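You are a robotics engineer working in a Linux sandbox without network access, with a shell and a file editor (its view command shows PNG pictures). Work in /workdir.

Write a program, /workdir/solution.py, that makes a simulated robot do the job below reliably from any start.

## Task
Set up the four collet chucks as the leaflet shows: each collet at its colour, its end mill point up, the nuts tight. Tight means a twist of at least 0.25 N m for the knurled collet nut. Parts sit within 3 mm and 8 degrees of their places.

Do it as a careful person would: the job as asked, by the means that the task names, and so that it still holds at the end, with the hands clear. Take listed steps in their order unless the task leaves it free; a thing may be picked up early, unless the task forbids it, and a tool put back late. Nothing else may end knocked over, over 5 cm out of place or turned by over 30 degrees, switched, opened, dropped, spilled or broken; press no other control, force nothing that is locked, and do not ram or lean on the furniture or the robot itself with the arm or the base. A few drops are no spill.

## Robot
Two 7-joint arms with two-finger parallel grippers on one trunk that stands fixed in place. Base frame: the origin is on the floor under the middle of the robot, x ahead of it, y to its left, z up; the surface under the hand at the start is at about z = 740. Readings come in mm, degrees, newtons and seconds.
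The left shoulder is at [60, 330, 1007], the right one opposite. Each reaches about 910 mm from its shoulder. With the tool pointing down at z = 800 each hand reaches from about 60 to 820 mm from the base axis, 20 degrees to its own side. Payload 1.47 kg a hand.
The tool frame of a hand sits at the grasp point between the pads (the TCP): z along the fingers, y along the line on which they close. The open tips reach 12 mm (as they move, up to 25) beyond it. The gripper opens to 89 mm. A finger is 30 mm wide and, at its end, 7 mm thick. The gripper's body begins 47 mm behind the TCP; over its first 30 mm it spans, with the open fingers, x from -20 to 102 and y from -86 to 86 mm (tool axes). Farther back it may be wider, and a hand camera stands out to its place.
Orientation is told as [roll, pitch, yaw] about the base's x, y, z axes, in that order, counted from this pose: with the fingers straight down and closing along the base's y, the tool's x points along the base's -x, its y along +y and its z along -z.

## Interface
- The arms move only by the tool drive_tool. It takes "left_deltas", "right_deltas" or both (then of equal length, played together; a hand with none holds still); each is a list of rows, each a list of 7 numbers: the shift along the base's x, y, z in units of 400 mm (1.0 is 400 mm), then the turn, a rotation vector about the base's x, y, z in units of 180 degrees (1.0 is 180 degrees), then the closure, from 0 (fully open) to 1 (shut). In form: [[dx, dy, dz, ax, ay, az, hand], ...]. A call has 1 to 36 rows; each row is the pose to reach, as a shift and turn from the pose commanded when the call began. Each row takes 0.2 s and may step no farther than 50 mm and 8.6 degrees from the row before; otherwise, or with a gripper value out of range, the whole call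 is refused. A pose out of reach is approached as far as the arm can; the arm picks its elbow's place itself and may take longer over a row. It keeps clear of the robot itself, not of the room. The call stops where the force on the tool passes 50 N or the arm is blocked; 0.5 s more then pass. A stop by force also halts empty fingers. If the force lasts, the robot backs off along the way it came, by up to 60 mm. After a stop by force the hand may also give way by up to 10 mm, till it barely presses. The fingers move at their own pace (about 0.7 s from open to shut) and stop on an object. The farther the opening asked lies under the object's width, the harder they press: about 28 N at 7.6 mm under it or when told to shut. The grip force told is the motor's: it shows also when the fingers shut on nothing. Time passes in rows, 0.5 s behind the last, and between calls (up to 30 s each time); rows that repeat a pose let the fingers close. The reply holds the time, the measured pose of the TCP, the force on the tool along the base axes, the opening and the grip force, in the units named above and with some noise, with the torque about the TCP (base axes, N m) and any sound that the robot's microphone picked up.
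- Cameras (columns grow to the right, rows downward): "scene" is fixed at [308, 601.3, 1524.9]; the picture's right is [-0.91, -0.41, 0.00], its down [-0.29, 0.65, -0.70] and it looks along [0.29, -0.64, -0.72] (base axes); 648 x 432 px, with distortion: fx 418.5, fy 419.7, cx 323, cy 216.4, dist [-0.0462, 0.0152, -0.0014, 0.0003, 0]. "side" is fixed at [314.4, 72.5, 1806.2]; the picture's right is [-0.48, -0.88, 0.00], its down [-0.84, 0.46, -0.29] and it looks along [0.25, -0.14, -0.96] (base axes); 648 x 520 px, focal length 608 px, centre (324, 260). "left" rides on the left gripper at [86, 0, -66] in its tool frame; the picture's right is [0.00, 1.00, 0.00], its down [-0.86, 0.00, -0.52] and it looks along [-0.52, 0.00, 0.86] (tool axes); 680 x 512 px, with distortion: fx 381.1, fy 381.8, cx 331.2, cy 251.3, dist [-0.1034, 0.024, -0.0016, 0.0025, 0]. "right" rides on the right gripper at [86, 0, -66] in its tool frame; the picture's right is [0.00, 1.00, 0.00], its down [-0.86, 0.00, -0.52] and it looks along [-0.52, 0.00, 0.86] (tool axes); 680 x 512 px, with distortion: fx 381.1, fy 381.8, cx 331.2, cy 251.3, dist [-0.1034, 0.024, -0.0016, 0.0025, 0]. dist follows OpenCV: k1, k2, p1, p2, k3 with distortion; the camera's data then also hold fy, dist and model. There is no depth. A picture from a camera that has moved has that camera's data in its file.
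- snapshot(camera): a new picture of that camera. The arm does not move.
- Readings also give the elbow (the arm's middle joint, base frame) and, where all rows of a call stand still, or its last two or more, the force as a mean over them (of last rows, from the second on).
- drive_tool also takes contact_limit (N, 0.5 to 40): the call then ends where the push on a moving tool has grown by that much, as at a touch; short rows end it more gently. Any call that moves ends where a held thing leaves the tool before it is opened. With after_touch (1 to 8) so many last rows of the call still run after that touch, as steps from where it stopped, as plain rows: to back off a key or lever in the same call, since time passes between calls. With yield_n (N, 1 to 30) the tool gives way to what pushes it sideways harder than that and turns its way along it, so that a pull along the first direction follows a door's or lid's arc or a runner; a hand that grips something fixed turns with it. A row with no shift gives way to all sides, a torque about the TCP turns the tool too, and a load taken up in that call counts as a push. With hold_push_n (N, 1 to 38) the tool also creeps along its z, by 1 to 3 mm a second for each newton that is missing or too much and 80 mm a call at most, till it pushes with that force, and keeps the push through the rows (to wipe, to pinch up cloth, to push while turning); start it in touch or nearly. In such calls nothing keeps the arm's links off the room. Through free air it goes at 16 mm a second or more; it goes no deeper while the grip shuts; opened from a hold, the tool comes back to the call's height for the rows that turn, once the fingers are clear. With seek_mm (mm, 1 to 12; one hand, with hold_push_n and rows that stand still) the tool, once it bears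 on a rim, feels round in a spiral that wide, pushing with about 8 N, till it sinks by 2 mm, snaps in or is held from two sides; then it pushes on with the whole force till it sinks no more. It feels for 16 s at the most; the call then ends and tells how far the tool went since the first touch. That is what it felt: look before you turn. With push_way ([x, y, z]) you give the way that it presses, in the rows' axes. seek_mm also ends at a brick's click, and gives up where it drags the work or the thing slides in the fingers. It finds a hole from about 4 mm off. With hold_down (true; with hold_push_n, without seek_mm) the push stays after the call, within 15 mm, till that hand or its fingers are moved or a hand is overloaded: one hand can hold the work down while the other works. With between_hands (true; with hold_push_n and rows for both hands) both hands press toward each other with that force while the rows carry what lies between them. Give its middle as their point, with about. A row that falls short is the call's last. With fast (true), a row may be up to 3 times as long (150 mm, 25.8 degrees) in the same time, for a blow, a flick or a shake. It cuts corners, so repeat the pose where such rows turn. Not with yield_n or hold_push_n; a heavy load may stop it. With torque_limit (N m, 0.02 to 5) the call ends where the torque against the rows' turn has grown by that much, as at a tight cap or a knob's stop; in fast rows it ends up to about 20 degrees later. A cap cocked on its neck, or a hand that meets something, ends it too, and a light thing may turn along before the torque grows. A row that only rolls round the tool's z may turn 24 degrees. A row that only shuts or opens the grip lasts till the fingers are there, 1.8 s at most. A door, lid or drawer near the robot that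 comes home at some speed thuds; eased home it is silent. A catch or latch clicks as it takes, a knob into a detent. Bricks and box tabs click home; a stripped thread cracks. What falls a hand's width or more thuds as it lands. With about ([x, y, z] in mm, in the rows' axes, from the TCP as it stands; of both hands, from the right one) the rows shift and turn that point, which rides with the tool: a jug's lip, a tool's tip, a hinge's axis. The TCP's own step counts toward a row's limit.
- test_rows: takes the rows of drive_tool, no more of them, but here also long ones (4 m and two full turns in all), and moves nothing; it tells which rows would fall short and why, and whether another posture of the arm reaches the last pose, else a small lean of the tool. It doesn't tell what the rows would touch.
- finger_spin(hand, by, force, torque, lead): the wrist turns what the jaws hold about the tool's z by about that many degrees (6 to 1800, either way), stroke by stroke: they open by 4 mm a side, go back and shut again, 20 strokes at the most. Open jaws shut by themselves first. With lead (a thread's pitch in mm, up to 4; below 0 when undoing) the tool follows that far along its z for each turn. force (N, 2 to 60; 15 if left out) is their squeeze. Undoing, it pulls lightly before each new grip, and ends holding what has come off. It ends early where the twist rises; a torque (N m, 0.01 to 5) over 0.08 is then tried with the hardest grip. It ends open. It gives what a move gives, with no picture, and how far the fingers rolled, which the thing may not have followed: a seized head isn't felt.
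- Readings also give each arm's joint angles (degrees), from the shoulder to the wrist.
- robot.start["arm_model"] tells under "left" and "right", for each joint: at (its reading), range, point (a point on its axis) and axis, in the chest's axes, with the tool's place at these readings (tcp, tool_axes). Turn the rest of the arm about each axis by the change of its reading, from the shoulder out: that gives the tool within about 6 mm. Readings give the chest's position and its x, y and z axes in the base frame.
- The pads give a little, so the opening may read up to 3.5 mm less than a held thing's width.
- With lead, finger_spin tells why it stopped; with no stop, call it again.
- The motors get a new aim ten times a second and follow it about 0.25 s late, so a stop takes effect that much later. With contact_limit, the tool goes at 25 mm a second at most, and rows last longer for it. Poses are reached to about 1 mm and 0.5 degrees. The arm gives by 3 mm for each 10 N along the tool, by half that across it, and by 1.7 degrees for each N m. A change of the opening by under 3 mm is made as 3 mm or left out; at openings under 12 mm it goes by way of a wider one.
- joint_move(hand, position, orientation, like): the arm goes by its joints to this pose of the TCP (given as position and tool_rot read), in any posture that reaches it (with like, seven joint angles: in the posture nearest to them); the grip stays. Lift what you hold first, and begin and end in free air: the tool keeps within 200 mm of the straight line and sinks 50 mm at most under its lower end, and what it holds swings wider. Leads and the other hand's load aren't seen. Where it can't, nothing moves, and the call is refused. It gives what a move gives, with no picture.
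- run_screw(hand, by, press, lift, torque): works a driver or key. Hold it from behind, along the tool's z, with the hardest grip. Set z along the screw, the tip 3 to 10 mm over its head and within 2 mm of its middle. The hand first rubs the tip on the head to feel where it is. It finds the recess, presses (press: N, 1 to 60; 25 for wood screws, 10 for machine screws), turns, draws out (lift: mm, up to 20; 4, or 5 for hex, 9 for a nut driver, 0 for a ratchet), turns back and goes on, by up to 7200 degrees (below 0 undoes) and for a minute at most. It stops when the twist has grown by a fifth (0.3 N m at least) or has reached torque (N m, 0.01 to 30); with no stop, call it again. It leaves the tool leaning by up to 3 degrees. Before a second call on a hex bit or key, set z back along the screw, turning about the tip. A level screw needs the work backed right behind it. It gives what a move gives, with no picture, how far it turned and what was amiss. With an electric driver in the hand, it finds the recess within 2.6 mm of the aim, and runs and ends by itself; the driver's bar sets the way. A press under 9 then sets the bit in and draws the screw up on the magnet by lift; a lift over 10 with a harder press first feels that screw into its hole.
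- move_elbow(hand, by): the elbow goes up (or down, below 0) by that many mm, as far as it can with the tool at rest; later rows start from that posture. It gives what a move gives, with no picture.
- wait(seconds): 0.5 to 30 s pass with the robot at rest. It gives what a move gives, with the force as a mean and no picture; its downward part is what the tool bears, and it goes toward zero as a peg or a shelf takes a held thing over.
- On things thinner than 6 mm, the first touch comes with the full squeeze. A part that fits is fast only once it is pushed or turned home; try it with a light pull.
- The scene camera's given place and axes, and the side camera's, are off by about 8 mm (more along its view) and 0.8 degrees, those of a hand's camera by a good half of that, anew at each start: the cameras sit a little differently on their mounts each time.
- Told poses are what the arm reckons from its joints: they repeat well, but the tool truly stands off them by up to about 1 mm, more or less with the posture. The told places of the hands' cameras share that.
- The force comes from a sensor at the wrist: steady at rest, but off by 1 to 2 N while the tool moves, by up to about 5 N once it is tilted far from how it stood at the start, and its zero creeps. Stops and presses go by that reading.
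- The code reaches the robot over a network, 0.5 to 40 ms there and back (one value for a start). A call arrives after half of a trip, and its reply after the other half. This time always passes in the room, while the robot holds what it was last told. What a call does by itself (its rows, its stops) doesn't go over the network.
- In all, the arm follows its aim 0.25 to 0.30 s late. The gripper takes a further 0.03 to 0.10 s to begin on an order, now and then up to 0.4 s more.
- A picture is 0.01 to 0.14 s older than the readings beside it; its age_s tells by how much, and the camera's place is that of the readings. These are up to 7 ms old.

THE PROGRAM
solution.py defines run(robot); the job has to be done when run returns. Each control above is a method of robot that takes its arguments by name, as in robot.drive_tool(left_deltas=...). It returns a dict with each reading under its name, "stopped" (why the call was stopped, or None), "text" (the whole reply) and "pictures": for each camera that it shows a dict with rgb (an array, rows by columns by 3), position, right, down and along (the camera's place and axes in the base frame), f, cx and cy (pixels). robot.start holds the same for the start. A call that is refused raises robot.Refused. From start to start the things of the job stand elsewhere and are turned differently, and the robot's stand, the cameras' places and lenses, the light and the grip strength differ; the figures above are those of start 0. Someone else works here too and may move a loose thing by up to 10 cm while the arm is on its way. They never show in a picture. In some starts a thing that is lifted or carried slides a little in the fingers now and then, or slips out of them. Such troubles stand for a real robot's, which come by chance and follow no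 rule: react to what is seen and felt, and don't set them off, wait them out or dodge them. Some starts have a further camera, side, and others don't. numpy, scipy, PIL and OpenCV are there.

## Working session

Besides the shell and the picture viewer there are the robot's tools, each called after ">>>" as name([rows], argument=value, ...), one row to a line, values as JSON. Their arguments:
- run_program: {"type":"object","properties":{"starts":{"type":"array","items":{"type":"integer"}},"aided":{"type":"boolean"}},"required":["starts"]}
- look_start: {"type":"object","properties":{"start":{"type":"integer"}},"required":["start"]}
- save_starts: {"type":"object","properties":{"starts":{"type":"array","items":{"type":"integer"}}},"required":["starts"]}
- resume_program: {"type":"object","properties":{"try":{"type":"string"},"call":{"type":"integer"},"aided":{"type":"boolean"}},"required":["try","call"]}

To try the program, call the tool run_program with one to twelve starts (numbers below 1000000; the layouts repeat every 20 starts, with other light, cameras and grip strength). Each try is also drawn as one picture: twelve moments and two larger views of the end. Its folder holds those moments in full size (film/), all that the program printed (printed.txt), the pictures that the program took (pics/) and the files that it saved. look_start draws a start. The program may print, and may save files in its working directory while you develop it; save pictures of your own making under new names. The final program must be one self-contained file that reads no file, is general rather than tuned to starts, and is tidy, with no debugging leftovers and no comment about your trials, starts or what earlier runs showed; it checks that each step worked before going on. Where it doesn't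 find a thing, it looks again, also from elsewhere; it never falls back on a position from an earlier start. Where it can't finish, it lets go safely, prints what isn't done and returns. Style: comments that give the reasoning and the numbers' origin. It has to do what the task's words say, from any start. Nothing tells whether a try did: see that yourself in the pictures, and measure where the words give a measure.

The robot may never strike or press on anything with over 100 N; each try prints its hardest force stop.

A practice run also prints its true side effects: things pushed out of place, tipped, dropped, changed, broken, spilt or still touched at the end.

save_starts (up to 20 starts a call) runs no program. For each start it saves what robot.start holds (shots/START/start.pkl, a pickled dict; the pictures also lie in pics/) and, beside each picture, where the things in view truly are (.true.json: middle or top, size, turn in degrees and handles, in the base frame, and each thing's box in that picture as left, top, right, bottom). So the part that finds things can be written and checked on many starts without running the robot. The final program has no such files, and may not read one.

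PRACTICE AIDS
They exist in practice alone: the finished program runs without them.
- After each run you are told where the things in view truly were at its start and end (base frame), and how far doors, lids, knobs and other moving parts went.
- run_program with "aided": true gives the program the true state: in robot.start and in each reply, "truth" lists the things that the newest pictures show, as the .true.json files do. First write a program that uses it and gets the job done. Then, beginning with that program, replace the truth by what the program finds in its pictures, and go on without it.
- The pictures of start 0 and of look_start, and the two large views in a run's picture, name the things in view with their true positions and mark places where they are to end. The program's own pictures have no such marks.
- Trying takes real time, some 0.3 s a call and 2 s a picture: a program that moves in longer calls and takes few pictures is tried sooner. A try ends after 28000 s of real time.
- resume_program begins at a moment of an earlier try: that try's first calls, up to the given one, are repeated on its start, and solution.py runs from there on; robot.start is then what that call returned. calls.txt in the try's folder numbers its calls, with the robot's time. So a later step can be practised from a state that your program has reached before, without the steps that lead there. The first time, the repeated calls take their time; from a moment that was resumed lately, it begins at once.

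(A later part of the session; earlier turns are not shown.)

```bash
cd /workdir && cat src/e_parts.py; cat dev/tail.py dev/rp.py dev/lg.sh dev/mk.sh dev/ed.py
```

```text
# ---------------------------------------------------------------- the parts

SPOT_CELL, SPOT_HEIGHTS = 3.0, np.arange(TABLE + 3, 870, 6.0)


# A band (from, to) that the pads can hold, its width, and how far fingers may reach toward the foot and toward the head.
Hold = namedtuple("Hold", "low high width lowest highest")


def ring(height, radius, turns):
    return np.stack(np.broadcast_arrays(radius * np.cos(turns), radius * np.sin(turns), height), axis=-1).reshape(-1, 3)


class Shape:
    """A turned part. Its outline runs round the cut through one wall as (height over the foot, radius, mark);
    a mark names the colour of the face that follows, with "|" in front where the corner shows as a circle."""

    ANGLE_STEP, EDGE_POINTS, FACE_POINTS = 6, 80, 20

    def __init__(self, kind, outline, markers, holds):
        self.kind, self.holds = kind, [Hold(*hold) for hold in holds]
        self.markers = markers   # (colour, height, radius) of patches that give the part away
        self.outline = np.array([corner[:2] for corner in outline], float)
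        self.length, self.radius = self.outline.max(0)
        self.outside = self.outline[:self.outline[:, 0].argmax() + 1]
        self.marks = [corner[2] for corner in outline]
        self.colours = sorted({mark.strip("|") for mark in self.marks} - {""})
        # The cut as a raster of quarter millimetres, a little lean so that no face hides itself, and 2 mm stout.
        cut = cv2.fillPoly(np.zeros((round(4 * self.length) + 25, round(4 * self.radius) + 13), np.uint8),
                           [np.round(4 * self.outline[:, ::-1] + [0, 12]).astype(np.int32)], 1)
        self.lean, self.stout = cv2.erode(cut, np.ones((3, 3), np.uint8)), cv2.dilate(cut, np.ones((17, 17), np.uint8))
        aspects = [self.aspect(math.radians(angle)) for angle in range(0, 181, self.ANGLE_STEP)]
        self.edges, self.faces, self.face_weights = (np.array(column, np.float32) for column in zip(*aspects))

    def radius_at(self, heights):
        return np.interp(heights, *self.outside.T)

    def aspect(self, angle):
        """What shows from this angle off the axis: points with tangents on the edges,
        and for each colour points on its faces, followed by as many just beside the part."""
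        eye = np.array([math.sin(angle) + 1e-6, 0, math.cos(angle)])

        def clear(points, solid, start):
            way = points[:, None, :3] + np.arange(start, self.length + 20)[:, None] * eye
            cell = np.round(4 * np.dstack([way[..., 2] + 3, np.hypot(way[..., 0], way[..., 1])])).astype(int)
            cell = np.clip(cell, 0, np.array(solid.shape) - 1)
            return points[~solid[cell[..., 0], cell[..., 1]].any(axis=1)]

        def spread(points, count, sizes=None):
            if not len(points):
                return np.zeros((count, 3))
            total = np.cumsum(np.ones(len(points)) if sizes is None else sizes)
            return points[np.searchsorted(total, (np.arange(count) + 0.5) / count * total[-1])]

        edges, faces, beside = [], {c: [] for c in self.colours}, {c: [] for c in self.colours}
        slopes = unit(np.roll(self.outline, -1, axis=0) - self.outline)
        for k, (a, mark) in enumerate(zip(self.outline, self.marks)):
            b, (rise, widening) = self.outline[(k + 1) % len(self.marks)], slopes[k]

            def facing(turns, slope=slopes[k]):
                return slope[0] * np.cos(turns) * eye[0] - slope[1] * eye[2]

            turns = np.linspace(0, 2 * np.pi, round(2 * np.pi * a[1]), endpoint=False)
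            if not mark.startswith("|"):   # a soft corner shows only where it is the part's contour
                turns = turns[(facing(turns) > 0) != (facing(turns, slopes[k - 1]) > 0)]
            edges.append(np.c_[ring(*a, turns), -np.sin(turns), np.cos(turns), 0 * turns])
            heights, radii = np.linspace(a, b, round(np.linalg.norm(b - a)) + 2)[1:-1].T
            grazing = widening * eye[2] / (rise * eye[0]) if rise > 0 else 2
            if abs(grazing) < 1:   # the two lines along which the eye grazes a cone
                for side in np.array([-1, 1]) * math.acos(grazing):
                    tangent = [widening * math.cos(side), widening * math.sin(side), rise]
                    edges.append(np.c_[ring(heights, radii, side), np.tile(tangent, (len(radii), 1))])
            if mark.strip("|"):
                turns = np.linspace(0, 2 * np.pi, 23, endpoint=False)
                faces[mark.strip("|")].append(ring(heights[:, None], radii[:, None], turns[facing(turns) > 0.35]))
                around = np.linspace(min(a[0], b[0]) - 3, max(a[0], b[0]) + 3, 5)[:, None]
                beside[mark.strip("|")].append(ring(around, self.radius_at(around) + 4, turns))
        edges = clear(np.vstack(edges), self.lean, 1.0)
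        faces = [clear(np.vstack(faces[c]), self.lean, 1.0) for c in self.colours]
        beside = [clear(np.vstack(beside[c]), self.stout, -self.length - 20) for c in self.colours]
        return (spread(edges, self.EDGE_POINTS, np.linalg.norm(np.cross(edges[:, 3:], eye), axis=1)),
                [np.vstack([spread(on, self.FACE_POINTS), spread(off, self.FACE_POINTS)]) for on, off in zip(faces, beside)],
                [min(1, len(on) / 30) for on in faces])

    def facing(self, view, feet, axes):
        """For parts at these poses: which aspect the view has of each, and that aspect's frame."""
        toward = unit(view.pose()[0] - feet - axes * self.length / 2)
        angle = np.degrees(np.arccos(np.clip(np.sum(toward * axes, axis=-1), -1, 1)))
        return np.round(angle / self.ANGLE_STEP).astype(int), frames_about(axes, toward)

    def rate(self, views, feet, axes, blur):
        """How well each pose explains the pictures: up to 1 for the agreement of the edges and 0.4 for that of the colours."""
        edge_sum = edge_count = colour_sum = colour_count = 0.0
        signs = np.repeat(np.float32([1, -1]), self.FACE_POINTS)
        for view in views:
            aspect, frames = self.facing(view, feet, axes)
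            frames, origins, edges = frames.astype(np.float32), feet[:, None].astype(np.float32), self.edges[aspect]
            points = origins + edges[..., :3] @ frames
            pixels = view.project(points)
            du, dv = np.moveaxis(view.project(points + 0.5 * edges[..., 3:] @ frames) - pixels, -1, 0)
            field = (view.pick(view.edge_field(blur), pixels) - 128) / 127
            agreement = (field[..., 0] * (dv * dv - du * du) - 2 * field[..., 1] * du * dv) / (du * du + dv * dv + 1e-9)
            seen = view.shows(points, pixels)
            edge_sum, edge_count = edge_sum + np.mean(agreement * seen, axis=1), edge_count + np.mean(seen, axis=1)
            for k, colour in enumerate(self.colours):
                points = origins + self.faces[aspect, k] @ frames
                pixels = view.project(points)
                seen, weight = view.shows(points, pixels), self.face_weights[aspect, k]
                if colour == "steel":   # bright while it lies and mirrors the ceiling; upright it mirrors the bench
                    colour, weight = "bright", weight * (1 - axes[:, 2] ** 2)
                colour_sum = colour_sum + weight * ((view.pick(view.likeness(colour), pixels) * seen) @ signs) / (255 * self.FACE_POINTS)
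                colour_count = colour_count + weight * np.mean(seen, axis=1)
        # Half a view of nothing is counted in, so that little evidence can't make a high mark.
        return edge_sum / (edge_count + 0.5) + 0.4 * colour_sum / (colour_count + 0.5)

    def rest_height(self, axes):
        """Height of the middle over a level surface that the part touches."""
        upward = axes[..., 2:]
        return np.max((self.length / 2 - self.outside[:, 0]) * upward + self.outside[:, 1] * np.sqrt(np.maximum(1 - upward ** 2, 0)), axis=-1)


def make_shapes():
    """Sizes in mm, measured in calibrated pictures of the parts."""
    shapes = {
        "chuck": Shape("chuck", [(0, 4, ""), (0, 8, "|steel"), (48, 15.9, ""), (48, 23, "|dark"), (53.3, 23, "|"), (57, 19.5, ""),
                                 (60.5, 23, "|dark"), (65.7, 23, "|dark"), (65.7, 16, "|steel"), (88, 16, "|"), (103, 16, ""),
                                 (104, 15.4, "|"), (104, 13.2, "|"), (72, 8, ""), (72, 4, "")],
                       [("foreign", 64, 20), ("bright", 78, 12)], [(68, 104, 32, 70, 102), (48, 66, 46, 42, 72)]),
        "nut": Shape("nut", [(0, 16.3, "|dark"), (0, 19.6, "|"), (1.5, 21, "dark"), (15, 21, "dark"), (22, 16.8, "|dark"), (22, 8.6, "|"),
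                             (18, 8.6, "|"), (18, 16.3, "dark")], [("foreign", 11, 16)], [(1.5, 15, 42, 3, 18)])}
    for colour, bore, length, flutes, coat in zip(COLOURS, (6, 8, 10, 12), (57, 63, 72, 83), (16, 20, 22, 24), ("dark", "gold", "dark", "bright")):
        r = bore / 2
        shapes[f"{colour} collet"] = Shape(
            "collet", [(0, r, "|bright"), (0, 8.8, "|steel"), (24.5, 12.5, ""), (26.6, 12.2, "|" + colour), (31, 12.7, colour),
                       (34, 11.3, "|" + colour), (34, r, "|")], [(colour, 31, 9), ("foreign", 17, 11)], [(24, 32, 25.4, 21.5, 33)])
        shapes[f"{colour} mill"] = Shape(
            "mill", [(0, 0, ""), (0, r, "|steel"), (length - flutes, r, "|" + coat), (length, r, coat), (length, 0, "")],
            [("foreign", length - flutes / 2, r), ("bright", 3, r)],
            [(0, length, bore, length - 22, 22), (0, length, bore, length / 2 - 15, length / 2 + 15)])
    return shapes


class Part:
    def __init__(self, name, shape, foot, axis):
        self.name, self.shape, self.foot, self.axis = name, shape, np.array(foot, float), unit(axis)
        self.score = 0.0       # how well it matched the pictures
        self.sure = False      # whether its attitude is known well enough to plan a grasp
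        self.socket = None     # the block's socket, once it is fitted there

    def moved(self, foot, axis):
        return Part(self.name, self.shape, foot, axis)

    def at(self, height):
        return self.foot + height * self.axis

    def middle(self):
        return self.at(self.shape.length / 2)

    def surface(self):
        """Points all over the outside, about 3 mm apart."""
        shape = self.shape
        heights = np.linspace(0.01, shape.length - 0.01, round(shape.length / 3) + 1)[:, None]
        turns = np.linspace(0, 2 * np.pi, round(2 * shape.radius) + 2, endpoint=False)
        return self.foot + ring(heights, shape.radius_at(heights), turns) @ frames_about(self.axis, UP)

    def depth_of(self, points):
        """How far inside the part's outer surface each point lies (below 0 outside)."""
        heights = (points - self.foot) @ self.axis
        radii = np.linalg.norm(points - self.foot - heights[..., None] * self.axis, axis=-1)
        return np.minimum(self.shape.radius_at(heights) - radii, np.minimum(heights, self.shape.length - heights))

    def overlaps(self, other):
        apart = np.linalg.norm(self.middle() - other.middle())
        if not 5 < apart < (self.shape.length + other.shape.length) / 2 + 25:
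            return apart <= 5
        return max(np.mean(self.depth_of(other.surface()) > 1), np.mean(other.depth_of(self.surface()) > 1)) > 0.08

    def fit(self, views, reaches, ways=None, pivot=None):
        """Move the part onto the edges in the views. Each of the ways is a shift (mm) and a turn (degrees) about the
        pivot, as large as a pixel's worth of evidence may make it; if none are given the part is free."""
        shape, foot, axis = self.shape, self.foot, self.axis
        pivot = self.middle() if pivot is None else pivot
        if ways is None:
            ways = np.vstack([3.3 * np.eye(3, 6), np.c_[np.zeros((2, 3)), 20 * frames_about(axis, UP)[:2]]])

        def pose(values):
            move = values @ ways
            tilt = turn(move[3:])
            return pivot + move[:3] + tilt @ (foot - pivot), tilt @ axis

        def edges(values, view):
            aspect, frame = shape.facing(view, *pose(values))
            local = shape.edges[aspect]

            def model(changed):
                foot, tilted = pose(changed)
                moved = frames_about(tilted, frame[0])
                return foot + local[:, :3] @ moved, local[:, 3:] @ moved, view.mount
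            return model

        self.foot, self.axis = pose(fit_edges(views, np.zeros(len(ways)), edges, reaches, 1.0)[0])


def best_views(views, point, count=5):
    """The nearest views that show a point and its surroundings."""
    around = point + 20 * np.array([[0, 0, 0], [1, 0, 0], [-1, 0, 0], [0, 1, 0], [0, -1, 0]])
    ranked = [(np.linalg.norm(view.pose()[0] - point) / share, k) for k, view in enumerate(views)
              for share in [view.shows(around).mean()] if share > 0.5]
    return [views[k] for _, k in sorted(ranked)[:count]]


def colour_volume(views, covers, colour, low, high):
    """For each place over the bench, in layers: how much of this colour the views that show it see there."""
    size = tuple(int(n) for n in (high - low)[::-1] / SPOT_CELL)
    total, seen = np.zeros((2, len(SPOT_HEIGHTS), *size[::-1]), np.float32)
    for view, cover in zip(views, covers):
        likeness = view.likeness(colour)
        for k, z in enumerate(SPOT_HEIGHTS):
            plane = view.plane(low, z, SPOT_CELL)
            shown = cv2.warpPerspective(cover, plane, size, flags=cv2.WARP_INVERSE_MAP, borderValue=255) < z - 700
            total[k] += shown * cv2.warpPerspective(likeness, plane, size, flags=cv2.WARP_INVERSE_MAP | cv2.INTER_LINEAR)
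            seen[k] += shown
    return total / (255 * (seen + 0.7))


def marker_spots(volume, radius, low):
    """Places in a colour volume with a patch of this size, the clearest first."""
    contrast = np.array([cv2.GaussianBlur(layer, (0, 0), 0.65 * radius / SPOT_CELL)
                         - 0.9 * cv2.GaussianBlur(layer, (0, 0), 1.6 * radius / SPOT_CELL) for layer in volume])
    span = 2 * round(max(radius, 6) / SPOT_CELL) + 1
    peaks = np.argwhere((contrast == ndimage.maximum_filter(contrast, (5, span, span))) & (contrast > 0.02))
    peaks = peaks[np.argsort(-contrast[tuple(peaks.T)])]
    return np.c_[low + SPOT_CELL * peaks[:, 1:], SPOT_HEIGHTS[peaks[:, 0]]]


# ================= development logging
import pickle, time, traceback, os
np.set_printoptions(precision=1, suppress=True, linewidth=220)
cv2.setNumThreads(1)
_LOG = open('log.txt', 'w'); _S = dict(depth=0, n=0, calls=0, clock=0, truth=[], t0=time.time(), job=None)
_NM = {'collet chuck':'chuck','knurled collet nut':'nut','six millimetre end mill':'red mill','eight millimetre end mill':'yellow mill','ten millimetre end mill':'green mill','twelve millimetre end mill':'blue mill'}
def log(*a): print(f"{_S['calls']:4d} {_S['clock']:6.1f} " + ' ' * _S['depth'], *a, file=_LOG, flush=True)
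def _tilt(p): return round(math.degrees(math.acos(np.clip(p.axis[2], -1, 1))))
def _true(p):
    t = [t for t in _S['truth'] if _NM.get(t['name'], t['name']) == p.name]
    if not t: return ''
    t = min(t, key=lambda t: np.linalg.norm(p.middle() - t['centre'])); return f" err{p.middle() - t['centre']} T{t['tilt']}"
def _fmt(x):
    if isinstance(x, Part): return f"<{x.name} {x.middle()} t{_tilt(x)} s{x.score:.2f}{'!' * x.sure}>"
    if isinstance(x, Arm): return x.side
    if isinstance(x, Stance): return f"[c{x.cost:.1f} {x.p} z{(x.R[:,2]*10).round().astype(int)} q{None if x.q is None else x.q.round().astype(int)}]"
    if isinstance(x, Grasp): return f"G({x.part.name} foot{x.foot} ax{x.axis*57.3} o{x.opening})"
    if isinstance(x, Fixture): return f"{x.name}{x.pose}"
    if isinstance(x, View): return f"v{x.n}"
    if isinstance(x, (list, tuple)): return '(' + ' '.join(_fmt(y) for y in x[:5]) + ')'
    if isinstance(x, (float, np.floating)): return f"{x:.2f}"
    return str(x)
def _wrap(cls, name, before=True, extra=None):
    f = getattr(cls, name)
    def g(self, *a, **k):
        if before: log(name, *map(_fmt, a))
        _S['depth'] += 1; t = time.process_time()
        try: r = f(self, *a, **k)
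        finally: _S['depth'] -= 1
        t = time.process_time() - t
        if r is not None or extra or not before: log(' =' if before else name + ' =', _fmt(r), extra(self, *a) if extra else '', f'cpu{t:.1f}' if t > 1 else '')
        return r
    setattr(cls, name, g)
for _n in ('survey', 'inspect', 'drag', 'take', 'set_down', 'put_in', 'lower', 'plan', 'park', 'tighten'): _wrap(Job, _n)
_wrap(Job, 'advance')
_wrap(Job, 'calibrate', extra=lambda s, a: f"{a.mount} {_fmt(s.bench.fixtures['block'])} true{[(t['centre'],t['yaw']) for t in _S['truth'] if 'block' in t['name']]}")
_wrap(Job, 'check_hold', False, lambda s, a, v: _fmt(a.grasp) + _true(a.grasp.carried(a.p, a.R)))
_wrap(Job, 'find_keys', False, lambda s, a: f"proud {s.proud(a):.1f} q{a.q.round()}")
_wrap(Job, 'close_on', False, lambda s, a, p, *_: f"w{a.width} off{a.p - p}")
_wrap(Job, 'height_seen', False, lambda s, a, p, *k: f"mark {_S.get('mark'):.2f}" + _true(p))
_wrap(Job, 'let_go', False)
_wrap(Job, 'bring_block', False, lambda s: f"stretch {stretch(s.bench.fixtures['block'], s.bench.fixtures['block'].pose, s.arms):.0f} moved {s.bench.fixtures['block'].pose - s.block_home}")
_wrap(Bench, 'track', False, lambda s, f, v: _fmt(f))
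_wrap(Bench, 'locate', False, lambda s, n, v: _fmt(s.fixtures.get(n)))
_wrap(Fixture, 'calibrate', False)
_wrap(Bench, 'measure', False, lambda s, v: f"{s.low} {s.high}")
_wrap(Bench, 'take_stock', False, lambda s, *a: ' '.join(_fmt(p) for p in s.parts if not p.sure) + f" | weakest {min([p.score for p in s.parts if p.sure and p.socket is None] or [9]):.2f} missing {dict(s.missing())}")
_slide = Bench.slide
def _sl(self, part, views, reach, *a):
    f = part.foot; r = _slide(self, part, views, reach, *a); _S['mark'] = r
    if reach == 4.5: log('confirm', f'{r:.2f}', part.foot - f, _true(part))
    return r
Bench.slide = _sl
_shoot = Job.shoot
class _Spy:
    def __init__(s, r): s.r = r; s.start = r.start; s.Refused = r.Refused
    def __getattr__(s, n):
        def f(**k):
            try: r = getattr(s.r, n)(**k)
            except s.Refused as e: _S['calls'] += 1; log('REFUSED', n, str(e)[:300], k if n == 'joint_move' else ''); raise
            _S['calls'] += 1; _S['clock'] = r.get('clock', _S['clock'])
            if n == 'snapshot': _S['pic'] = r['pictures'][k['camera']]; _S['truth'] = r.get('truth') or []; return r
            h = k.get('hand') or ('left' if 'left_deltas' in k else 'right'); q = np.array(r[h + '_joint angles'])
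            opts = {a: b for a, b in k.items() if a in ('contact_limit', 'hold_push_n', 'seek_mm', 'torque_limit', 'by')}
            if n == 'joint_move' and np.abs(q - k["like"]).max() > 16: log('posture off', (q - k['like']).round(), np.array(k['like']).round())
            if r['stopped'] or 'hold_push_n' in k or n == 'finger_spin':
                log(n, opts, r[h + '_position'], 'F', r[h + '_force'], 'M', r[h + '_moment'], 'w', r[h + '_grip_width'], str(r['stopped'])[-110:], r.get('fingers rolled', ''), q.round() if n == 'finger_spin' else '')
            odd = {a: b for a, b in r.items() if not a.startswith(('left_', 'right_', 'chest')) and a not in ('clock', 'text', 'stopped', 'pictures', 'truth', 'fingers rolled', 'strokes')}
            if odd: log('ODD', str(odd)[:300])
            return r
        return f
def _sh(self, arm):
    v = _shoot(self, arm); v.n = _S['n']; _S['n'] += 1; pic = dict(_S['pic']); rgb = pic.pop('rgb')
    cv2.imwrite(f'v{v.n:03d}.png', np.asarray(rgb)[:, :, ::-1]); b = self.bench
    pic.update(tp=arm.p, tR=arm.R, w=arm.width, truth=_S['truth'], side=arm.side, q=arm.q, mount=arm.mount.copy(), calls=_S['calls'],
               grasp=arm.grasp and (arm.grasp.part.name, arm.grasp.foot, arm.grasp.axis, arm.grasp.width, arm.grasp.opening),
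               fixtures={n: f.pose for n, f in b.fixtures.items()}, parts=[(p.name, p.foot, p.axis, p.score, p.sure, p.socket) for p in b.parts])
    pickle.dump(pic, open(f'v{v.n:03d}.pk', 'wb'))
    if b.mat.any() and not os.path.exists('bench.pk'): pickle.dump((b.low, b.high, b.mat, b.leaflet), open('bench.pk', 'wb'))
    return v
Job.shoot = _sh
_print = print
def print(*a, **k):
    if 'file' not in k: log('PRINT', *a)
    _print(*a, **k)
def run(robot):
    pickle.dump({k: v for k, v in robot.start.items() if k != 'pictures'}, open('start.pk', 'wb'))
    try: Job(_Spy(robot)).run()
    except Exception: log(traceback.format_exc()); raise
    finally:
        import resource
        log('END real', round(time.time() - _S['t0']), 'cpu', round(time.process_time()), 'MB', resource.getrusage(0).ru_maxrss // 1000, 'pictures', _S['n'])
exec(open('/workdir/dev/v1.py').read())
class Rb: pass
def state(d,n):
    """Job as it was at picture n of a try"""
    r=Rb(); r.start=pickle.load(open(f'{d}/start.pk','rb')); J=Job(r); B=J.bench
    p=pickle.load(open(f'{d}/v{n:03d}.pk','rb'))
    if os.path.exists(f'{d}/bench.pk') and p['fixtures']: B.low,B.high,B.mat,B.leaflet=pickle.load(open(f'{d}/bench.pk','rb'))
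    B.fixtures={k:Fixture(k,v) for k,v in p['fixtures'].items()}
    for name,foot,axis,score,sure,socket in p['parts']:
        q=Part(name,B.shapes[name],foot,axis); q.score,q.sure,q.socket=score,sure,socket; B.parts.append(q)
    a=J.arms[p['side']=='right']; a.p,a.R,a.q,a.width=p['tp'],p['tR'],p['q'],p['w']; a.aim_p,a.aim_R=a.p,a.R; a.mount[:]=p['mount']
    if p['grasp']:
        name,foot,axis,w,o=p['grasp']; a.grasp=Grasp(Part(name,B.shapes[name],foot,axis),foot,axis,w,o)
    return J,B,a,p
def view(d,n,mount=None):
    p=pickle.load(open(f'{d}/v{n:03d}.pk','rb')); p['rgb']=cv2.imread(f'{d}/v{n:03d}.png')[:,:,::-1]
    v=View(p,p['mount'] if mount is None else mount,hand_boxes(round(p['w']))[2]@p['tR'].T+p['tp']); v.n=n; v.truth=p['truth']; v.side=p['side']; return v
def pics(d,ns,nc=4,s=0.5):
    sheet([label(cv2.resize(cv2.imread(f'{d}/v{n:03d}.png'),None,fx=s,fy=s,interpolation=cv2.INTER_AREA),str(n)) for n in ns],nc)
def at_call(d,c):
    "numbers of the pictures taken up to call c"
    return [n for n in range(len(glob.glob(d+'/v*.pk'))) if pickle.load(open(f'{d}/v{n:03d}.pk','rb'))['calls']<=c]
def overlay(d,n,B=None,s=1.0):
    v=view(d,n); B=B or state(d,n)[1]; im=rgb(v)
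    for p in B.parts:
        a,f=p.shape.facing(v,p.foot,p.axis); P=p.foot+p.shape.edges[a][:,:3]@f
        if (p.foot-v.pose()[0])@v.pose()[1][:,2]>20:
            for q in v.project(P): cv2.circle(im,(int(np.clip(q[0],-9,999)),int(np.clip(q[1],-9,999))),1,(0,255,255),-1)
    return label(cv2.resize(im[36:-36,36:-36],None,fx=s,fy=s,interpolation=cv2.INTER_AREA),str(n))
#!/bin/bash
# lg.sh RUN START FROM TO [width]: log lines by call number
awk -v a=$3 -v b=$4 '$1>=a && $1<=b' /workdir/runs/$1_start$2/log.txt | grep -v "ODD\|posture off\|park \|locate =\|advance \|= True\| take \|bring_block\|put_in\|survey" | sed 's/l changed by as much.*/touch/; s/; the commanded pose.*//; s/ {.hand.*//; s/  */ /g; s/\[ /[/g; s/= None //; s/\. / /g; s/\.\]/]/g' | cut -d' ' -f2,4- | cut -c1-${5:-190}
#!/bin/bash
cd /workdir; cat src/[a-h]_*.py "$@" > solution.py; python3 -m py_compile solution.py
def sub(f,a,b,n=1):
    f='/workdir/src/'+[x for x in __import__('os').listdir('/workdir/src') if x.startswith(f+'_')][0] if len(f)==1 else f
    s=open(f).read(); assert s.count(a)>=1,('MISSING',f,a); assert n==0 or s.count(a)==n,('COUNT',f,a,s.count(a)); open(f,'w').write(s.replace(a,b))
def between(f,a,b,new):
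    f='/workdir/src/'+[x for x in __import__('os').listdir('/workdir/src') if x.startswith(f+'_')][0] if len(f)==1 else f
    s=open(f).read(); assert s.count(a)==1,('START',f,a,s.count(a)); i=s.index(a); j=s.index(b,i+len(a)) if b else len(s); open(f,'w').write(s[:i]+new+s[j:])
```

```bash
cd /workdir && cat src/c_view.py src/d_things.py; cat dev/v1.py; ls runs; nproc; free -g; df -h . | tail -1
```

```text
# ---------------------------------------------------------------- pictures

# Colours as (log R/G, log B/G) with their spread; these ratios hardly change with the light.
TINTS = {"red": (0.82, -0.09, 0.22), "yellow": (0.17, -1.0, 0.22), "green": (-0.55, -0.42, 0.15),
         "blue": (-0.37, 0.47, 0.22), "gold": (0.2, -0.7, 0.22), "wood": (0.26, -0.25, 0.12),
         "mat": (-0.24, -0.1, 0.12), "grey": (0.01, -0.02, 0.12)}


class View:
    """A hand camera's picture without distortion, and where it was taken from."""

    BORDER = 36  # the corners move out this far when the distortion is taken away

    def __init__(self, picture, mount, hand):
        """mount: the camera's shared correction (shift, turn). hand: the corners of the hand's boxes."""
        self.mount = mount
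        self.told_place = np.array(picture["position"], float)
        self.told_axes = Rotation.from_matrix(np.array([picture[k] for k in ("right", "down", "along")], float).T).as_matrix()
        lens = np.array([[picture["f"], 0, picture["cx"]], [0, picture.get("fy", picture["f"]), picture["cy"]], [0, 0, 1]], float)
        self.lens = lens.copy()
        self.lens[:2, 2] += self.BORDER
        height, width = picture["rgb"].shape[:2]
        size = (width + 2 * self.BORDER, height + 2 * self.BORDER)
        u, v = cv2.initUndistortRectifyMap(lens, np.array(picture.get("dist", [0.0] * 5), float), None, self.lens, size, cv2.CV_32FC1)
        rgb = cv2.remap(np.asarray(picture["rgb"], np.uint8), u, v, cv2.INTER_CUBIC, borderMode=cv2.BORDER_REPLICATE)
        # Logarithms make an edge on a black nut count as much as one on a bright face; 12 counts damp the grain.
        logs = np.log(cv2.GaussianBlur(rgb.astype(np.float32), (0, 0), 0.7) + 12)
        self.logs = np.round((logs - 2.4) * 79).astype(np.uint8)
        self.free = np.uint8(255) * ((u > 2) & (u < width - 3) & (v > 2) & (v < height - 3))
        for corners in hand:
            self.paint(self.free, corners, 0)
        self.free = cv2.erode(self.free, np.ones((7, 7), np.uint8))
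        self.cover, self.maps = 255 - self.free, {}

    def pose(self, mount=None):
        mount = self.mount if mount is None else mount
        return self.told_place + self.told_axes @ mount[:3], self.told_axes @ turn(mount[3:])

    def project(self, points, mount=None):
        place, axes = self.pose(mount)
        lens = self.lens @ axes.T
        image = points.reshape(-1, 3) @ lens.T.astype(points.dtype) - (lens @ place).astype(points.dtype)
        return (image[:, :2] / np.maximum(image[:, 2:], 1e-3)).reshape(*points.shape[:-1], 2)

    def plane(self, corner, z, cell):
        """The mapping from a level raster, with rows along x and columns along y, to the picture."""
        place, axes = self.pose()
        return self.lens @ axes.T @ np.c_[cell * LEFT, cell * AHEAD, np.r_[corner, z] - place]

    @staticmethod
    def pick(image, pixels):
        """The image's values at (column, row) pairs; 0 outside."""
        pixels = np.clip(pixels, -9, 9999).astype(np.float32)
        values = cv2.remap(image, pixels.reshape(-1, pixels.shape[-2], 2), None, cv2.INTER_LINEAR)
        return values.reshape(pixels.shape[:-1] + image.shape[2:]).astype(np.float32)

    def paint(self, image, points, value):
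        """Fill the outline of a convex thing in the image."""
        place, axes = self.pose()
        points = points[(points - place) @ axes[:, 2] > 5]
        if len(points) > 2:
            cv2.fillConvexPoly(image, cv2.convexHull(np.round(self.project(points)).astype(np.int32)), value)

    def hide_behind(self, solids):
        """Note for each pixel the height (in mm over 700) under which these convex things hide others."""
        cover = np.zeros_like(self.free)
        for points in sorted(solids, key=lambda points: points[:, 2].max()):
            self.paint(cover, points, min(round(points[:, 2].max()) - 701, 255))
        self.cover = np.maximum(cover, 255 - self.free)

    def shows(self, points, pixels=None):
        pixels = self.project(points) if pixels is None else pixels
        return self.pick(255 - self.cover, pixels) > np.maximum(955 - points[..., 2], 1)

    def likeness(self, colour):
        """Map (0 to 255) of how much each pixel looks like a colour, like "dark" or "bright" metal,
        or "foreign", which is anything but mat and wood."""
        if colour == "foreign":
            return 255 - np.maximum(self.likeness("mat"), self.likeness("wood"))
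        if colour not in self.maps:
            logs = self.logs.astype(np.float32) / 79
            red, blue = logs[..., 0] - logs[..., 1], logs[..., 2] - logs[..., 1]
            r, b, spread = TINTS.get(colour, TINTS["grey"])
            value = np.exp(-0.5 * np.square((np.square(red - r) + np.square(blue - b)) / spread ** 2 / 2))
            if colour not in TINTS:
                # The green mat is the yardstick for brightness.
                mat = (self.likeness("mat") > 128) & (self.free > 0)
                light = logs[..., 1] - (np.median(logs[..., 1][mat]) if mat.sum() > 5000 else 2.45)
                value = ramp(-light, 0.2, 0.7) * np.maximum(value, ramp(-light, 1.0, 1.3)) if colour == "dark" \
                    else ramp(light, -0.15, 0.3) * value
            self.maps[colour] = np.uint8(255 * value)
        return self.maps[colour]

    def edge_field(self, blur):
        """Edge directions as doubled angles (cos, sin), from -127 to 127: plain texture averages out."""
        if blur not in self.maps:
            logs = self.logs.astype(np.float32) / 79
            gx, gy = cv2.Scharr(logs, -1, 1, 0) / 32, cv2.Scharr(logs, -1, 0, 1) / 32
            xx, yy, xy = (cv2.GaussianBlur(cv2.transform(g, np.full((1, 3), 1 / 3)), (0, 0), 0.7) for g in (gx * gx, gy * gy, gx * gy))
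            field = np.dstack([xx - yy, 2 * xy]) / (xx + yy + 0.04 ** 2)[..., None]  # slopes under 4 % a pixel are faint
            self.maps[blur] = np.uint8(128.5 + 127 * cv2.GaussianBlur(field, (0, 0), blur))
        return self.maps[blur]

    def find_edges(self, pixels, along, reach):
        """For pixels on a model's edges: the nearest clear edge across each, within reach (pixels).
        Gives the edge's pixel, the direction across it and a weight (0 where there is none)."""
        across = along @ np.array([[0.0, 1.0], [-1.0, 0.0]])
        steps = np.arange(-reach - 1.5, reach + 1.51, 0.5)
        line = pixels[:, None] + steps[:, None] * across[:, None]
        profile = sum(self.pick(self.logs, line + k * along[:, None]) for k in (-1.2, 0, 1.2)) / (3 * 79)
        slope = np.sqrt(np.mean(np.square(profile[:, 3:] - profile[:, :-3]), axis=2)) / 1.5
        steps = steps[:-3] + 0.75
        peaks = (slope[:, 1:-1] >= slope[:, :-2]) & (slope[:, 1:-1] > slope[:, 2:])
        merit = peaks * np.sqrt(slope[:, 1:-1]) * np.exp(-0.5 * (steps[1:-1] / reach) ** 2)
        rows, best = np.arange(len(pixels)), merit.argmax(1) + 1
        before, top, after = (slope[rows, best + k] for k in (-1, 0, 1))
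        offset = steps[best] + np.clip(0.25 * (before - after) / np.minimum(before - 2 * top + after, -1e-9), -0.5, 0.5)
        found = pixels + offset[:, None] * across
        weight = ramp(top, 0.015, 0.06) * (merit.max(1) > 0) * (self.pick(self.free, found) > 250)
        return found, across, weight


def fit_edges(views, values, edges, reaches, stiffness):
    """Move a model onto the edges in the pictures.
    edges(values, view) gives a function of the values and the camera's mount: the seen points and their tangents.
    stiffness holds each value to where it began (pixels a unit). Also gives the share of points that met an edge."""
    start, values = np.array(values, float), np.array(values, float)
    stiffness = np.broadcast_to(stiffness, start.shape) ** 2
    for reach in reaches:
        rows, gaps, weights = [], [], []
        for view in views:
            model = edges(values, view)
            points, tangents, mount = model(values)
            pixels = view.project(points, mount)
            seen = view.shows(points, pixels)
            if np.sum(seen) < 4:
                continue
            along = unit(view.project(points + 0.1 * tangents, mount) - pixels + 1e-9)
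            found, across, weight = view.find_edges(pixels[seen], along[seen], reach)

            def gap(changed):
                moved, _, mount = model(changed)
                return np.sum((view.project(moved[seen], mount) - found) * across, axis=1)

            gaps.append(gap(values))
            rows.append(np.array([(gap(values + 0.01 * step) - gaps[-1]) / 0.01 for step in np.eye(len(values))]).T)
            weights.append(weight)
        if not rows:
            return values, 0.0
        rows, gaps, weights = np.vstack(rows), np.concatenate(gaps), np.concatenate(weights)
        change = np.zeros(len(values))
        for _ in range(4):
            trust = weights / (1 + ((gaps + rows @ change) / (0.4 * reach)) ** 2)
            change = -np.linalg.solve(rows.T @ (trust[:, None] * rows) + np.diag(stiffness),
                                      rows.T @ (trust * gaps) + stiffness * (values - start))
        values += change
    return values, float(np.mean(weights * (np.abs(gaps + rows @ change) < 1.2)))

# ---------------------------------------------------------------- block, tray and rack

TABLE = 740.0
COLOURS = ("red", "yellow", "green", "blue")   # along the block, which labels them 6, 8, 10 and 12 mm
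SOCKETS = (-105.0, -35.0, 35.0, 105.0)
# Half length, half width and height of the top face, all measured in calibrated pictures.
FIXTURES = {"block": (140.0, 35.0, 802.0), "tray": (132.5, 94.0, 756.0), "rack": (85.0, 79.0, 804.0)}
BLOCK_PLATE = (152.0, 55.0, 748.0)
KEY_HEIGHT = 6.0                                     # two keys beside each socket take the slots in a chuck's flange
AREA = np.array([[200.0, -720.0], [960.0, 720.0]])   # what the two arms can see of the bench


def area_grid(cell):
    x, y = np.meshgrid(*(np.arange(*AREA[:, k], cell) for k in (0, 1)), indexing="ij")
    return np.dstack([x, y, np.zeros_like(x)])


def stroke(a, b, step=5.0):
    """Points and tangents on a straight edge in the plane z = 0, clear of its corners."""
    a, b = np.array([*a, 0.0]), np.array([*b, 0.0])
    n = max(1, round(np.linalg.norm(b - a) / step))
    return np.c_[a + np.outer((np.arange(n) + 0.5) / n, b - a), np.tile(unit(b - a), (n, 1))]


def rectangle(a, b):
    corners = [(-a, -b), (a, -b), (a, b), (-a, b), (-a, -b)]
    return np.vstack([stroke(*pair) for pair in zip(corners, corners[1:])])


class Fixture:
    def __init__(self, name, pose):
        self.name, self.pose = name, np.array(pose, float)   # x, y and the yaw of its length
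        self.length, self.width, self.top = FIXTURES[name]
        edges = [rectangle(self.length, self.width)]
        if name == "block":
            for x in SOCKETS:   # the colour tabs are 48 by 8 mm
                edges += [stroke((x - 24, -27), (x + 24, -27))]
                edges += [stroke((x + end, -28.5), (x + end, -33.5), 1.7) for end in (-24, 24)]
        self.edges = np.vstack(edges)

    def place(self, local, pose=None):
        """Base coordinates of points given from the middle of the top face."""
        x, y, yaw = self.pose if pose is None else pose
        return np.asarray(local, float) @ turn(UP * yaw).T + [x, y, self.top]

    def local(self, points):
        return (points - self.place([0, 0, 0])) @ turn(UP * self.pose[2])

    def socket(self, index):
        return self.place([SOCKETS[index], 0, 0])

    def corners(self):
        return self.place([[x * self.length, y * self.width, 0] for x, y in ((-1, -1), (1, -1), (1, 1), (-1, 1))])

    def rims(self):
        """Points on the edges that a hand could brush."""
        rims = [self.place(self.edges[:, :3])]
        if self.name == "block":
            rims.append(self.place(rectangle(*BLOCK_PLATE[:2])[:, :3] + UP * (BLOCK_PLATE[2] - self.top)))
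            rims.append(self.place([[x + dx, y, KEY_HEIGHT] for x in SOCKETS for dx in (-7, 0, 7) for y in (-24, -17, 17, 24)]))
        return np.vstack(rims)

    def fit(self, views, reaches, stiffness=0.1):
        """Move the pose onto the edges in the views; gives the share of the edges that was found."""
        def edges(_, view):
            return lambda pose: (self.place(self.edges[:, :3], pose), self.edges[:, 3:] @ turn(UP * pose[2]).T, view.mount)

        self.pose, share = fit_edges(views, self.pose, edges, reaches, stiffness)
        return share

    def calibrate(self, views):
        """Fit the pose together with the mount of the one camera that took the views.
        The mount may be 10 mm off, enough to mistake one edge for the next, so the fit begins from several guesses."""
        def edges(*_):
            return lambda v: (self.place(self.edges[:, :3], v[:3]), self.edges[:, 3:] @ turn(UP * v[2]).T, v[3:])

        stiffness = [0.1] * 6 + [2.0] * 3
        guesses = np.r_[self.pose, views[0].mount] + np.random.default_rng(0).normal(size=(20, 9)) * [3, 3, 1, 3, 3, 6, 0, 0, 0]
        guesses[0] = np.r_[self.pose, views[0].mount]
        values = max((fit_edges(views, guess, edges, (10, 7, 5, 3), stiffness) for guess in guesses), key=lambda fit: fit[1])[0]
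        values, share = fit_edges(views, values, edges, (3, 2, 1.5), stiffness)
        self.pose, views[0].mount[:] = values[:3], values[3:]
        return share


def find_fixture(name, views):
    """Slide the top face's pattern of colours over the bench at every turn. None if it fits nowhere."""
    a, b, top = FIXTURES[name]
    if name == "block":
        spots = [(colour, x + dx, -31, 1 / 12) for colour, x in zip(COLOURS, SOCKETS) for dx in (-16, 0, 16)]
    else:
        rim = [(x, y) for x in np.linspace(-1, 1, 6) for y in np.linspace(-1, 1, 6) if max(abs(x), abs(y)) == 1]
        spots = [("wood", x * (a - 9), y * (b - 9), 1 / 20) for x, y in rim]
        spots += [("wood", x * (a + 12), y * (b + 12), -1 / 20) for x, y in rim]
    cell = 4.0
    grid = area_grid(cell) + UP * top
    totals, count = {colour: 0.0 for colour, *_ in spots}, 1e-3
    for view in views:
        pixels = view.project(grid)
        seen = view.pick(view.free, pixels) / 255
        count = count + seen
        for colour in totals:
            totals[colour] = totals[colour] + seen * view.pick(view.likeness(colour), pixels) / 255
    pad = 50
    layers = {colour: np.pad(cv2.GaussianBlur(total / np.maximum(count, 1), (0, 0), 1.0), pad) for colour, total in totals.items()}
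    best = (-1.0, None)
    for yaw in range(0, 360 if name == "block" else 180, 2):
        score = np.zeros(grid.shape[:2], np.float32)
        for colour, x, y, weight in spots:
            i, j = pad + np.round((turn(UP * yaw) @ [x, y, 0])[:2] / cell).astype(int)
            score += weight * layers[colour][i:i + score.shape[0], j:j + score.shape[1]]
        at = np.unravel_index(score.argmax(), score.shape)
        best = max(best, (float(score[at]), (*grid[at][:2], yaw)))
    return Fixture(name, best[1]) if best[0] > 0.2 else None
import sys,pickle,glob,time,os
for f in ('a_head','b_arm','c_view','d_things','e_parts','f_bench','g_plan','h_job'):
    if os.path.exists(f'/workdir/src/{f}.py'): exec(compile(open(f'/workdir/src/{f}.py').read(),f,'exec'))
np.set_printoptions(precision=2,suppress=True,linewidth=200)
def load(f,mount=None):
    p=pickle.load(open(f,'rb'))
    v=View(p,np.zeros(6) if mount is None else mount,hand_boxes(p['w'])[2]@p['tR'].T+p['tp'])
    v.name=f.split('/')[-1][:-4]; v.tp,v.tR,v.w,v.truth=p['tp'],p['tR'],p['w'],p['truth']
    return v
def rgb(v,g=0.75): return (255*(np.clip(np.exp(v.logs/79+2.4)-12,0,255)/255)**g).astype(np.uint8)[:,:,::-1].copy()
def sheet(ims,nc,out='dev/v.png'):
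    H=max(i.shape[0] for i in ims); W=max(i.shape[1] for i in ims); nr=-(-len(ims)//nc); M=np.zeros((H*nr,W*nc,3),np.uint8)
    for k,i in enumerate(ims):
        if i.ndim==2: i=np.dstack([i]*3)
        M[k//nc*H:k//nc*H+i.shape[0],k%nc*W:k%nc*W+i.shape[1]]=i
    cv2.imwrite(out,M)
NAMES={'collet chuck':'chuck','knurled collet nut':'nut','six millimetre end mill':'red mill','eight millimetre end mill':'yellow mill','ten millimetre end mill':'green mill','twelve millimetre end mill':'blue mill'}
def nm(t): return NAMES.get(t['name'],t['name'])
def scene(d,tags):
    M=pickle.load(open('dev/cal.pk','rb'))[d]; fx=[Fixture(n,M[n]) for n in('block','tray','rack')]
    V=[load(f,M[f.split('/')[-1].split('_')[0]]) for f in sorted(glob.glob(f'{d}/*_[{tags}][0-9]*.pkl'))]
    for v in V: v.hide_behind([f.corners() for f in fx])
    return V,fx
def crop(v,p,size=190,draw=True):
    c=p.middle(); dist=np.linalg.norm(v.pose()[0]-c); r=(p.shape.length/2+14)*381/dist*(1.2 if p.shape.kind=='nut' else 1); u=v.project(c); k=size/2/r
    im=cv2.warpAffine(rgb(v),np.array([[k,0,size/2-u[0]*k],[0,k,size/2-u[1]*k]]),(size,size),flags=cv2.INTER_CUBIC)
    if draw:
        a,f=p.shape.facing(v,p.foot,p.axis); P=p.foot+p.shape.edges[a][:,:3]@f
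        for q in (v.project(P[v.shows(P)])-u)*k+size/2: cv2.circle(im,(int(round(q[0])),int(round(q[1]))),1,(0,255,255),-1)
    return im
def label(im,t,y=12): cv2.putText(im,t,(2,y),0,0.4,(0,0,0),3); cv2.putText(im,t,(2,y),0,0.4,(255,255,255),1); return im
002_start16
003_start16
004_start16
005_start19
006_start19
007_start16
008_start16
009_start16
010_start16
011_start0
011_start12
011_start18
011_start4
012_start0
013_start21
013_start24
013_start27
013_start31
013_start34
013_start42
013_start53
013_start66
013_start75
013_start97
014_start1
014_start3
015_start1
015_start3
016_start11
016_start12
016_start13
016_start18
016_start19
016_start4
016_start6
016_start7
2
               total        used        free      shared  buff/cache   available
Mem:               3           0           3           0           0           3
Swap:              0           0           0
/dev/vda        252G  3.7G   78G   5% /
```

```bash
cd /workdir && grep -n "PRINT\|END" runs/016_start7/log.txt | cut -c1-200 | head -60
```

```text
239: 211  334.4  PRINT collet for the green socket: the part slipped out of the right hand; looking again
268: 270  419.7  PRINT collet for the green socket: the right hand met something on its way in; looking again
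293: 324  493.8  PRINT collet for the green socket: the right hand met something on its way in; looking again
318: 378  572.5  PRINT collet for the green socket: the right hand met something on its way in; looking again
345: 436  653.2  PRINT collet for the green socket: the right hand met something on its way in; looking again
372: 494  736.4  PRINT collet for the green socket: the right hand met something on its way in; looking again
397: 548  813.9  PRINT collet for the green socket: the right hand met something on its way in; looking again
509: 655  960.0  PRINT mill for the blue socket: the part slipped out of the right hand; looking again
529: 708 1024.6  PRINT mill for the blue socket: no hand gets at the blue mill; looking again
553: 764 1102.7  PRINT mill for the blue socket: the right hand found 0.0 mm in place of 12.0; looking again
569: 812 1163.6  PRINT mill for the blue socket: no hand gets at the blue mill; looking again
589: 865 1229.1  PRINT mill for the blue socket: no hand gets at the blue mill; looking again
609: 920 1300.3  PRINT mill for the blue socket: no hand gets at the blue mill; looking again
625: 969 1363.2  PRINT mill for the blue socket: no hand gets at the blue mill; looking again
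728:1088 1727.5  PRINT Not done: the green chuck, from its collet on.
729:1088 1727.5  PRINT Not done: the blue chuck, from its mill on.
730:1088 1727.5  END real 1769 cpu 194 MB 349 pictures 359
```

```bash
cd /workdir && sed -n 225,300p runs/016_start7/log.txt | grep -v "ODD\|posture off" | cut -c1-260
```

```text
 205  325.7     track = 0.98 block[600.3  29.1 219.7] 
 205  325.7    height_seen = 1.64 mark 0.55 err[-0.8 -0.6  1.6] T0 
 205  325.7  advance collet 2
 205  325.7   plan <green collet [ 637.4 -228.4  763. ] t0 s0.79!> 2
 205  325.7    = (right [c0.5 [ 637.4 -228.4  792.4] z[  0   0 -10] q[ 10  30   0  98   0  53 -68]] G(green collet foot[-0.  -0.  46.4] ax[  0.    0.  -57.3] o45.4))  
 205  325.7   take right [c0.5 [ 637.4 -228.4  792.4] z[  0   0 -10] q[ 10  30   0  98   0  53 -68]] G(green collet foot[-0.  -0.  46.4] ax[  0.    0.  -57.3] o45.4)
 207  328.2    track = 0.86 tray[ 634.6 -329.8   89.7] 
 207  328.2    confirm 0.63 [ 0.3 -0.2  0. ]  err[ 0.4 -0.3  0. ] T0
 210  332.8    close_on = None w24.5 off[ 0.6 -0.1  0.2] 
 211  334.4    drive_tool {} [637.3, -228.7, 833.2] F [0.4, 0.2, -0.1] M [-0.03, 0.06, -0.01] w 0.0 stopped in row 4 (right hand): the held thing left the tool; the commanded pose is now the measured one  
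 211  334.4  PRINT collet for the green socket: the part slipped out of the right hand; looking again
 211  334.4  survey 0
 229  353.2   park right
 249  374.2   locate = 0.67 block[599.9  28.4 219.8] 
 249  374.2   locate = 0.68 tray[ 635.5 -328.8   90. ] 
 249  374.2   locate = 0.57 rack[617.9 269.4  89.8] 
 249  374.2   park left
 258  387.3   take_stock = None <nut [ 527.  -366.7  759.7] t30 s0.80> <nut [ 580.2 -485.   751. ] t0 s0.80> <green collet [ 628.  -241.6  766.5] t81 s0.75> | weakest 0.56 missing {} cpu4.9
 258  387.3  bring_block = None stretch 663 moved [-0.3 -0.6  0. ] 
 258  387.3  advance collet 2
 258  387.3   inspect <green collet [ 628.  -241.6  766.5] t81 s0.75>
 264  404.0    take_stock = None <nut [ 527.  -366.7  759.7] t30 s0.80> <nut [ 580.2 -485.   751. ] t0 s0.80> <green collet [ 627.4 -242.2  767.7] t78 s0.71> | weakest 0.56 missing {} 
 264  404.0  advance collet 2
 264  404.0   plan <green collet [ 627.4 -242.2  767.7] t78 s0.71!> 2
 264  404.0    = (right [c7.0 [ 608.  -260.7  786.7] z[  2   2 -10] q[  5  18   0 121  23  29 122]] G(green collet foot[-34.5   0.   34.8] ax[ 49.6  -0.  -28.7] o36.4))  cpu3.4
 264  404.0   take right [c7.0 [ 608.  -260.7  786.7] z[  2   2 -10] q[  5  18   0 121  23  29 122]] G(green collet foot[-34.5   0.   34.8] ax[ 49.6  -0.  -28.7] o36.4)
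 267  414.8    track = 0.85 tray[ 633.9 -329.    89.6] 
 267  414.8    confirm 0.63 [0.6 0.7 0. ]  err[-0.   0.2  0.7] T80
 269  418.7     drive_tool {'contact_limit': 3.5} [608.2, -259.9, 792.5] F [0.3, 0.2, 0.3] M [-0.03, 0.04, 0.0] w 36.8 l changed by as much as was asked; the commanded pose now lies on the row's line, as far along as the tool got  
 270  419.7  PRINT collet for the green socket: the right hand met something on its way in; looking again
 270  419.7  survey 25
 287  434.6   park right
 304  452.1   locate = 0.60 block[600.6  29.1 219.9] 
 304  452.1   locate = 0.59 tray[ 634.9 -329.    90. ] 
 304  452.1   locate = 0.61 rack[618.2 270.1  89.9] 
 304  452.1   park left
 312  463.7   take_stock = None <nut [ 526.6 -366.4  759.8] t31 s0.83> <nut [ 579.9 -484.4  751. ] t0 s0.77> <green collet [ 627.7 -241.5  767.3] t81 s0.73> | weakest 0.53 missing {} cpu4.3
 312  463.7  bring_block = None stretch 664 moved [0.3 0.1 0.1] 
 312  463.7  advance collet 2
 312  463.7   inspect <green collet [ 627.7 -241.5  767.3] t81 s0.73>
 318  479.7    take_stock = None <nut [ 526.6 -366.4  759.8] t31 s0.83> <nut [ 579.9 -484.4  751. ] t0 s0.77> <green collet [ 627.4 -242.3  767.3] t78 s0.70> | weakest 0.53 missing {} 
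 318  479.7  advance collet 2
 318  479.7   plan <green collet [ 627.4 -242.3  767.3] t78 s0.70!> 2
 318  479.7    = (right [c7.8 [ 607.9 -260.9  786.8] z[  2   2 -10] q[  5  18   0 121  24  29 121]] G(green collet foot[-34.4   0.   35.3] ax[ 49.6  -0.  -28.7] o45.4))  cpu2.4
 318  479.7   take right [c7.8 [ 607.9 -260.9  786.8] z[  2   2 -10] q[  5  18   0 121  24  29 121]] G(green collet foot[-34.4   0.   35.3] ax[ 49.6  -0.  -28.7] o45.4)
 321  489.6    track = 0.85 tray[ 633.7 -328.9   89.6] 
 321  489.6    confirm 0.62 [0.4 0.7 0. ]  err[0.3 0.6 0.3] T80
 323  492.8     drive_tool {'contact_limit': 3.5} [607.3, -260.3, 800.2] F [0.2, -0.3, 0.6] M [0.0, 0.05, 0.01] w 45.5 l changed by as much as was asked; the commanded pose now lies on the row's line, as far along as the tool got  
 324  493.8  PRINT collet for the green socket: the right hand met something on its way in; looking again
 324  493.8  survey 25
 341  510.4   park right
 358  528.8   locate = 0.61 block[600.4  28.6 219.8] 
 358  528.8   locate = 0.64 tray[ 635.2 -328.3   89.9] 
 358  528.8   locate = 0.51 rack[618.2 269.3  89.8] 
```

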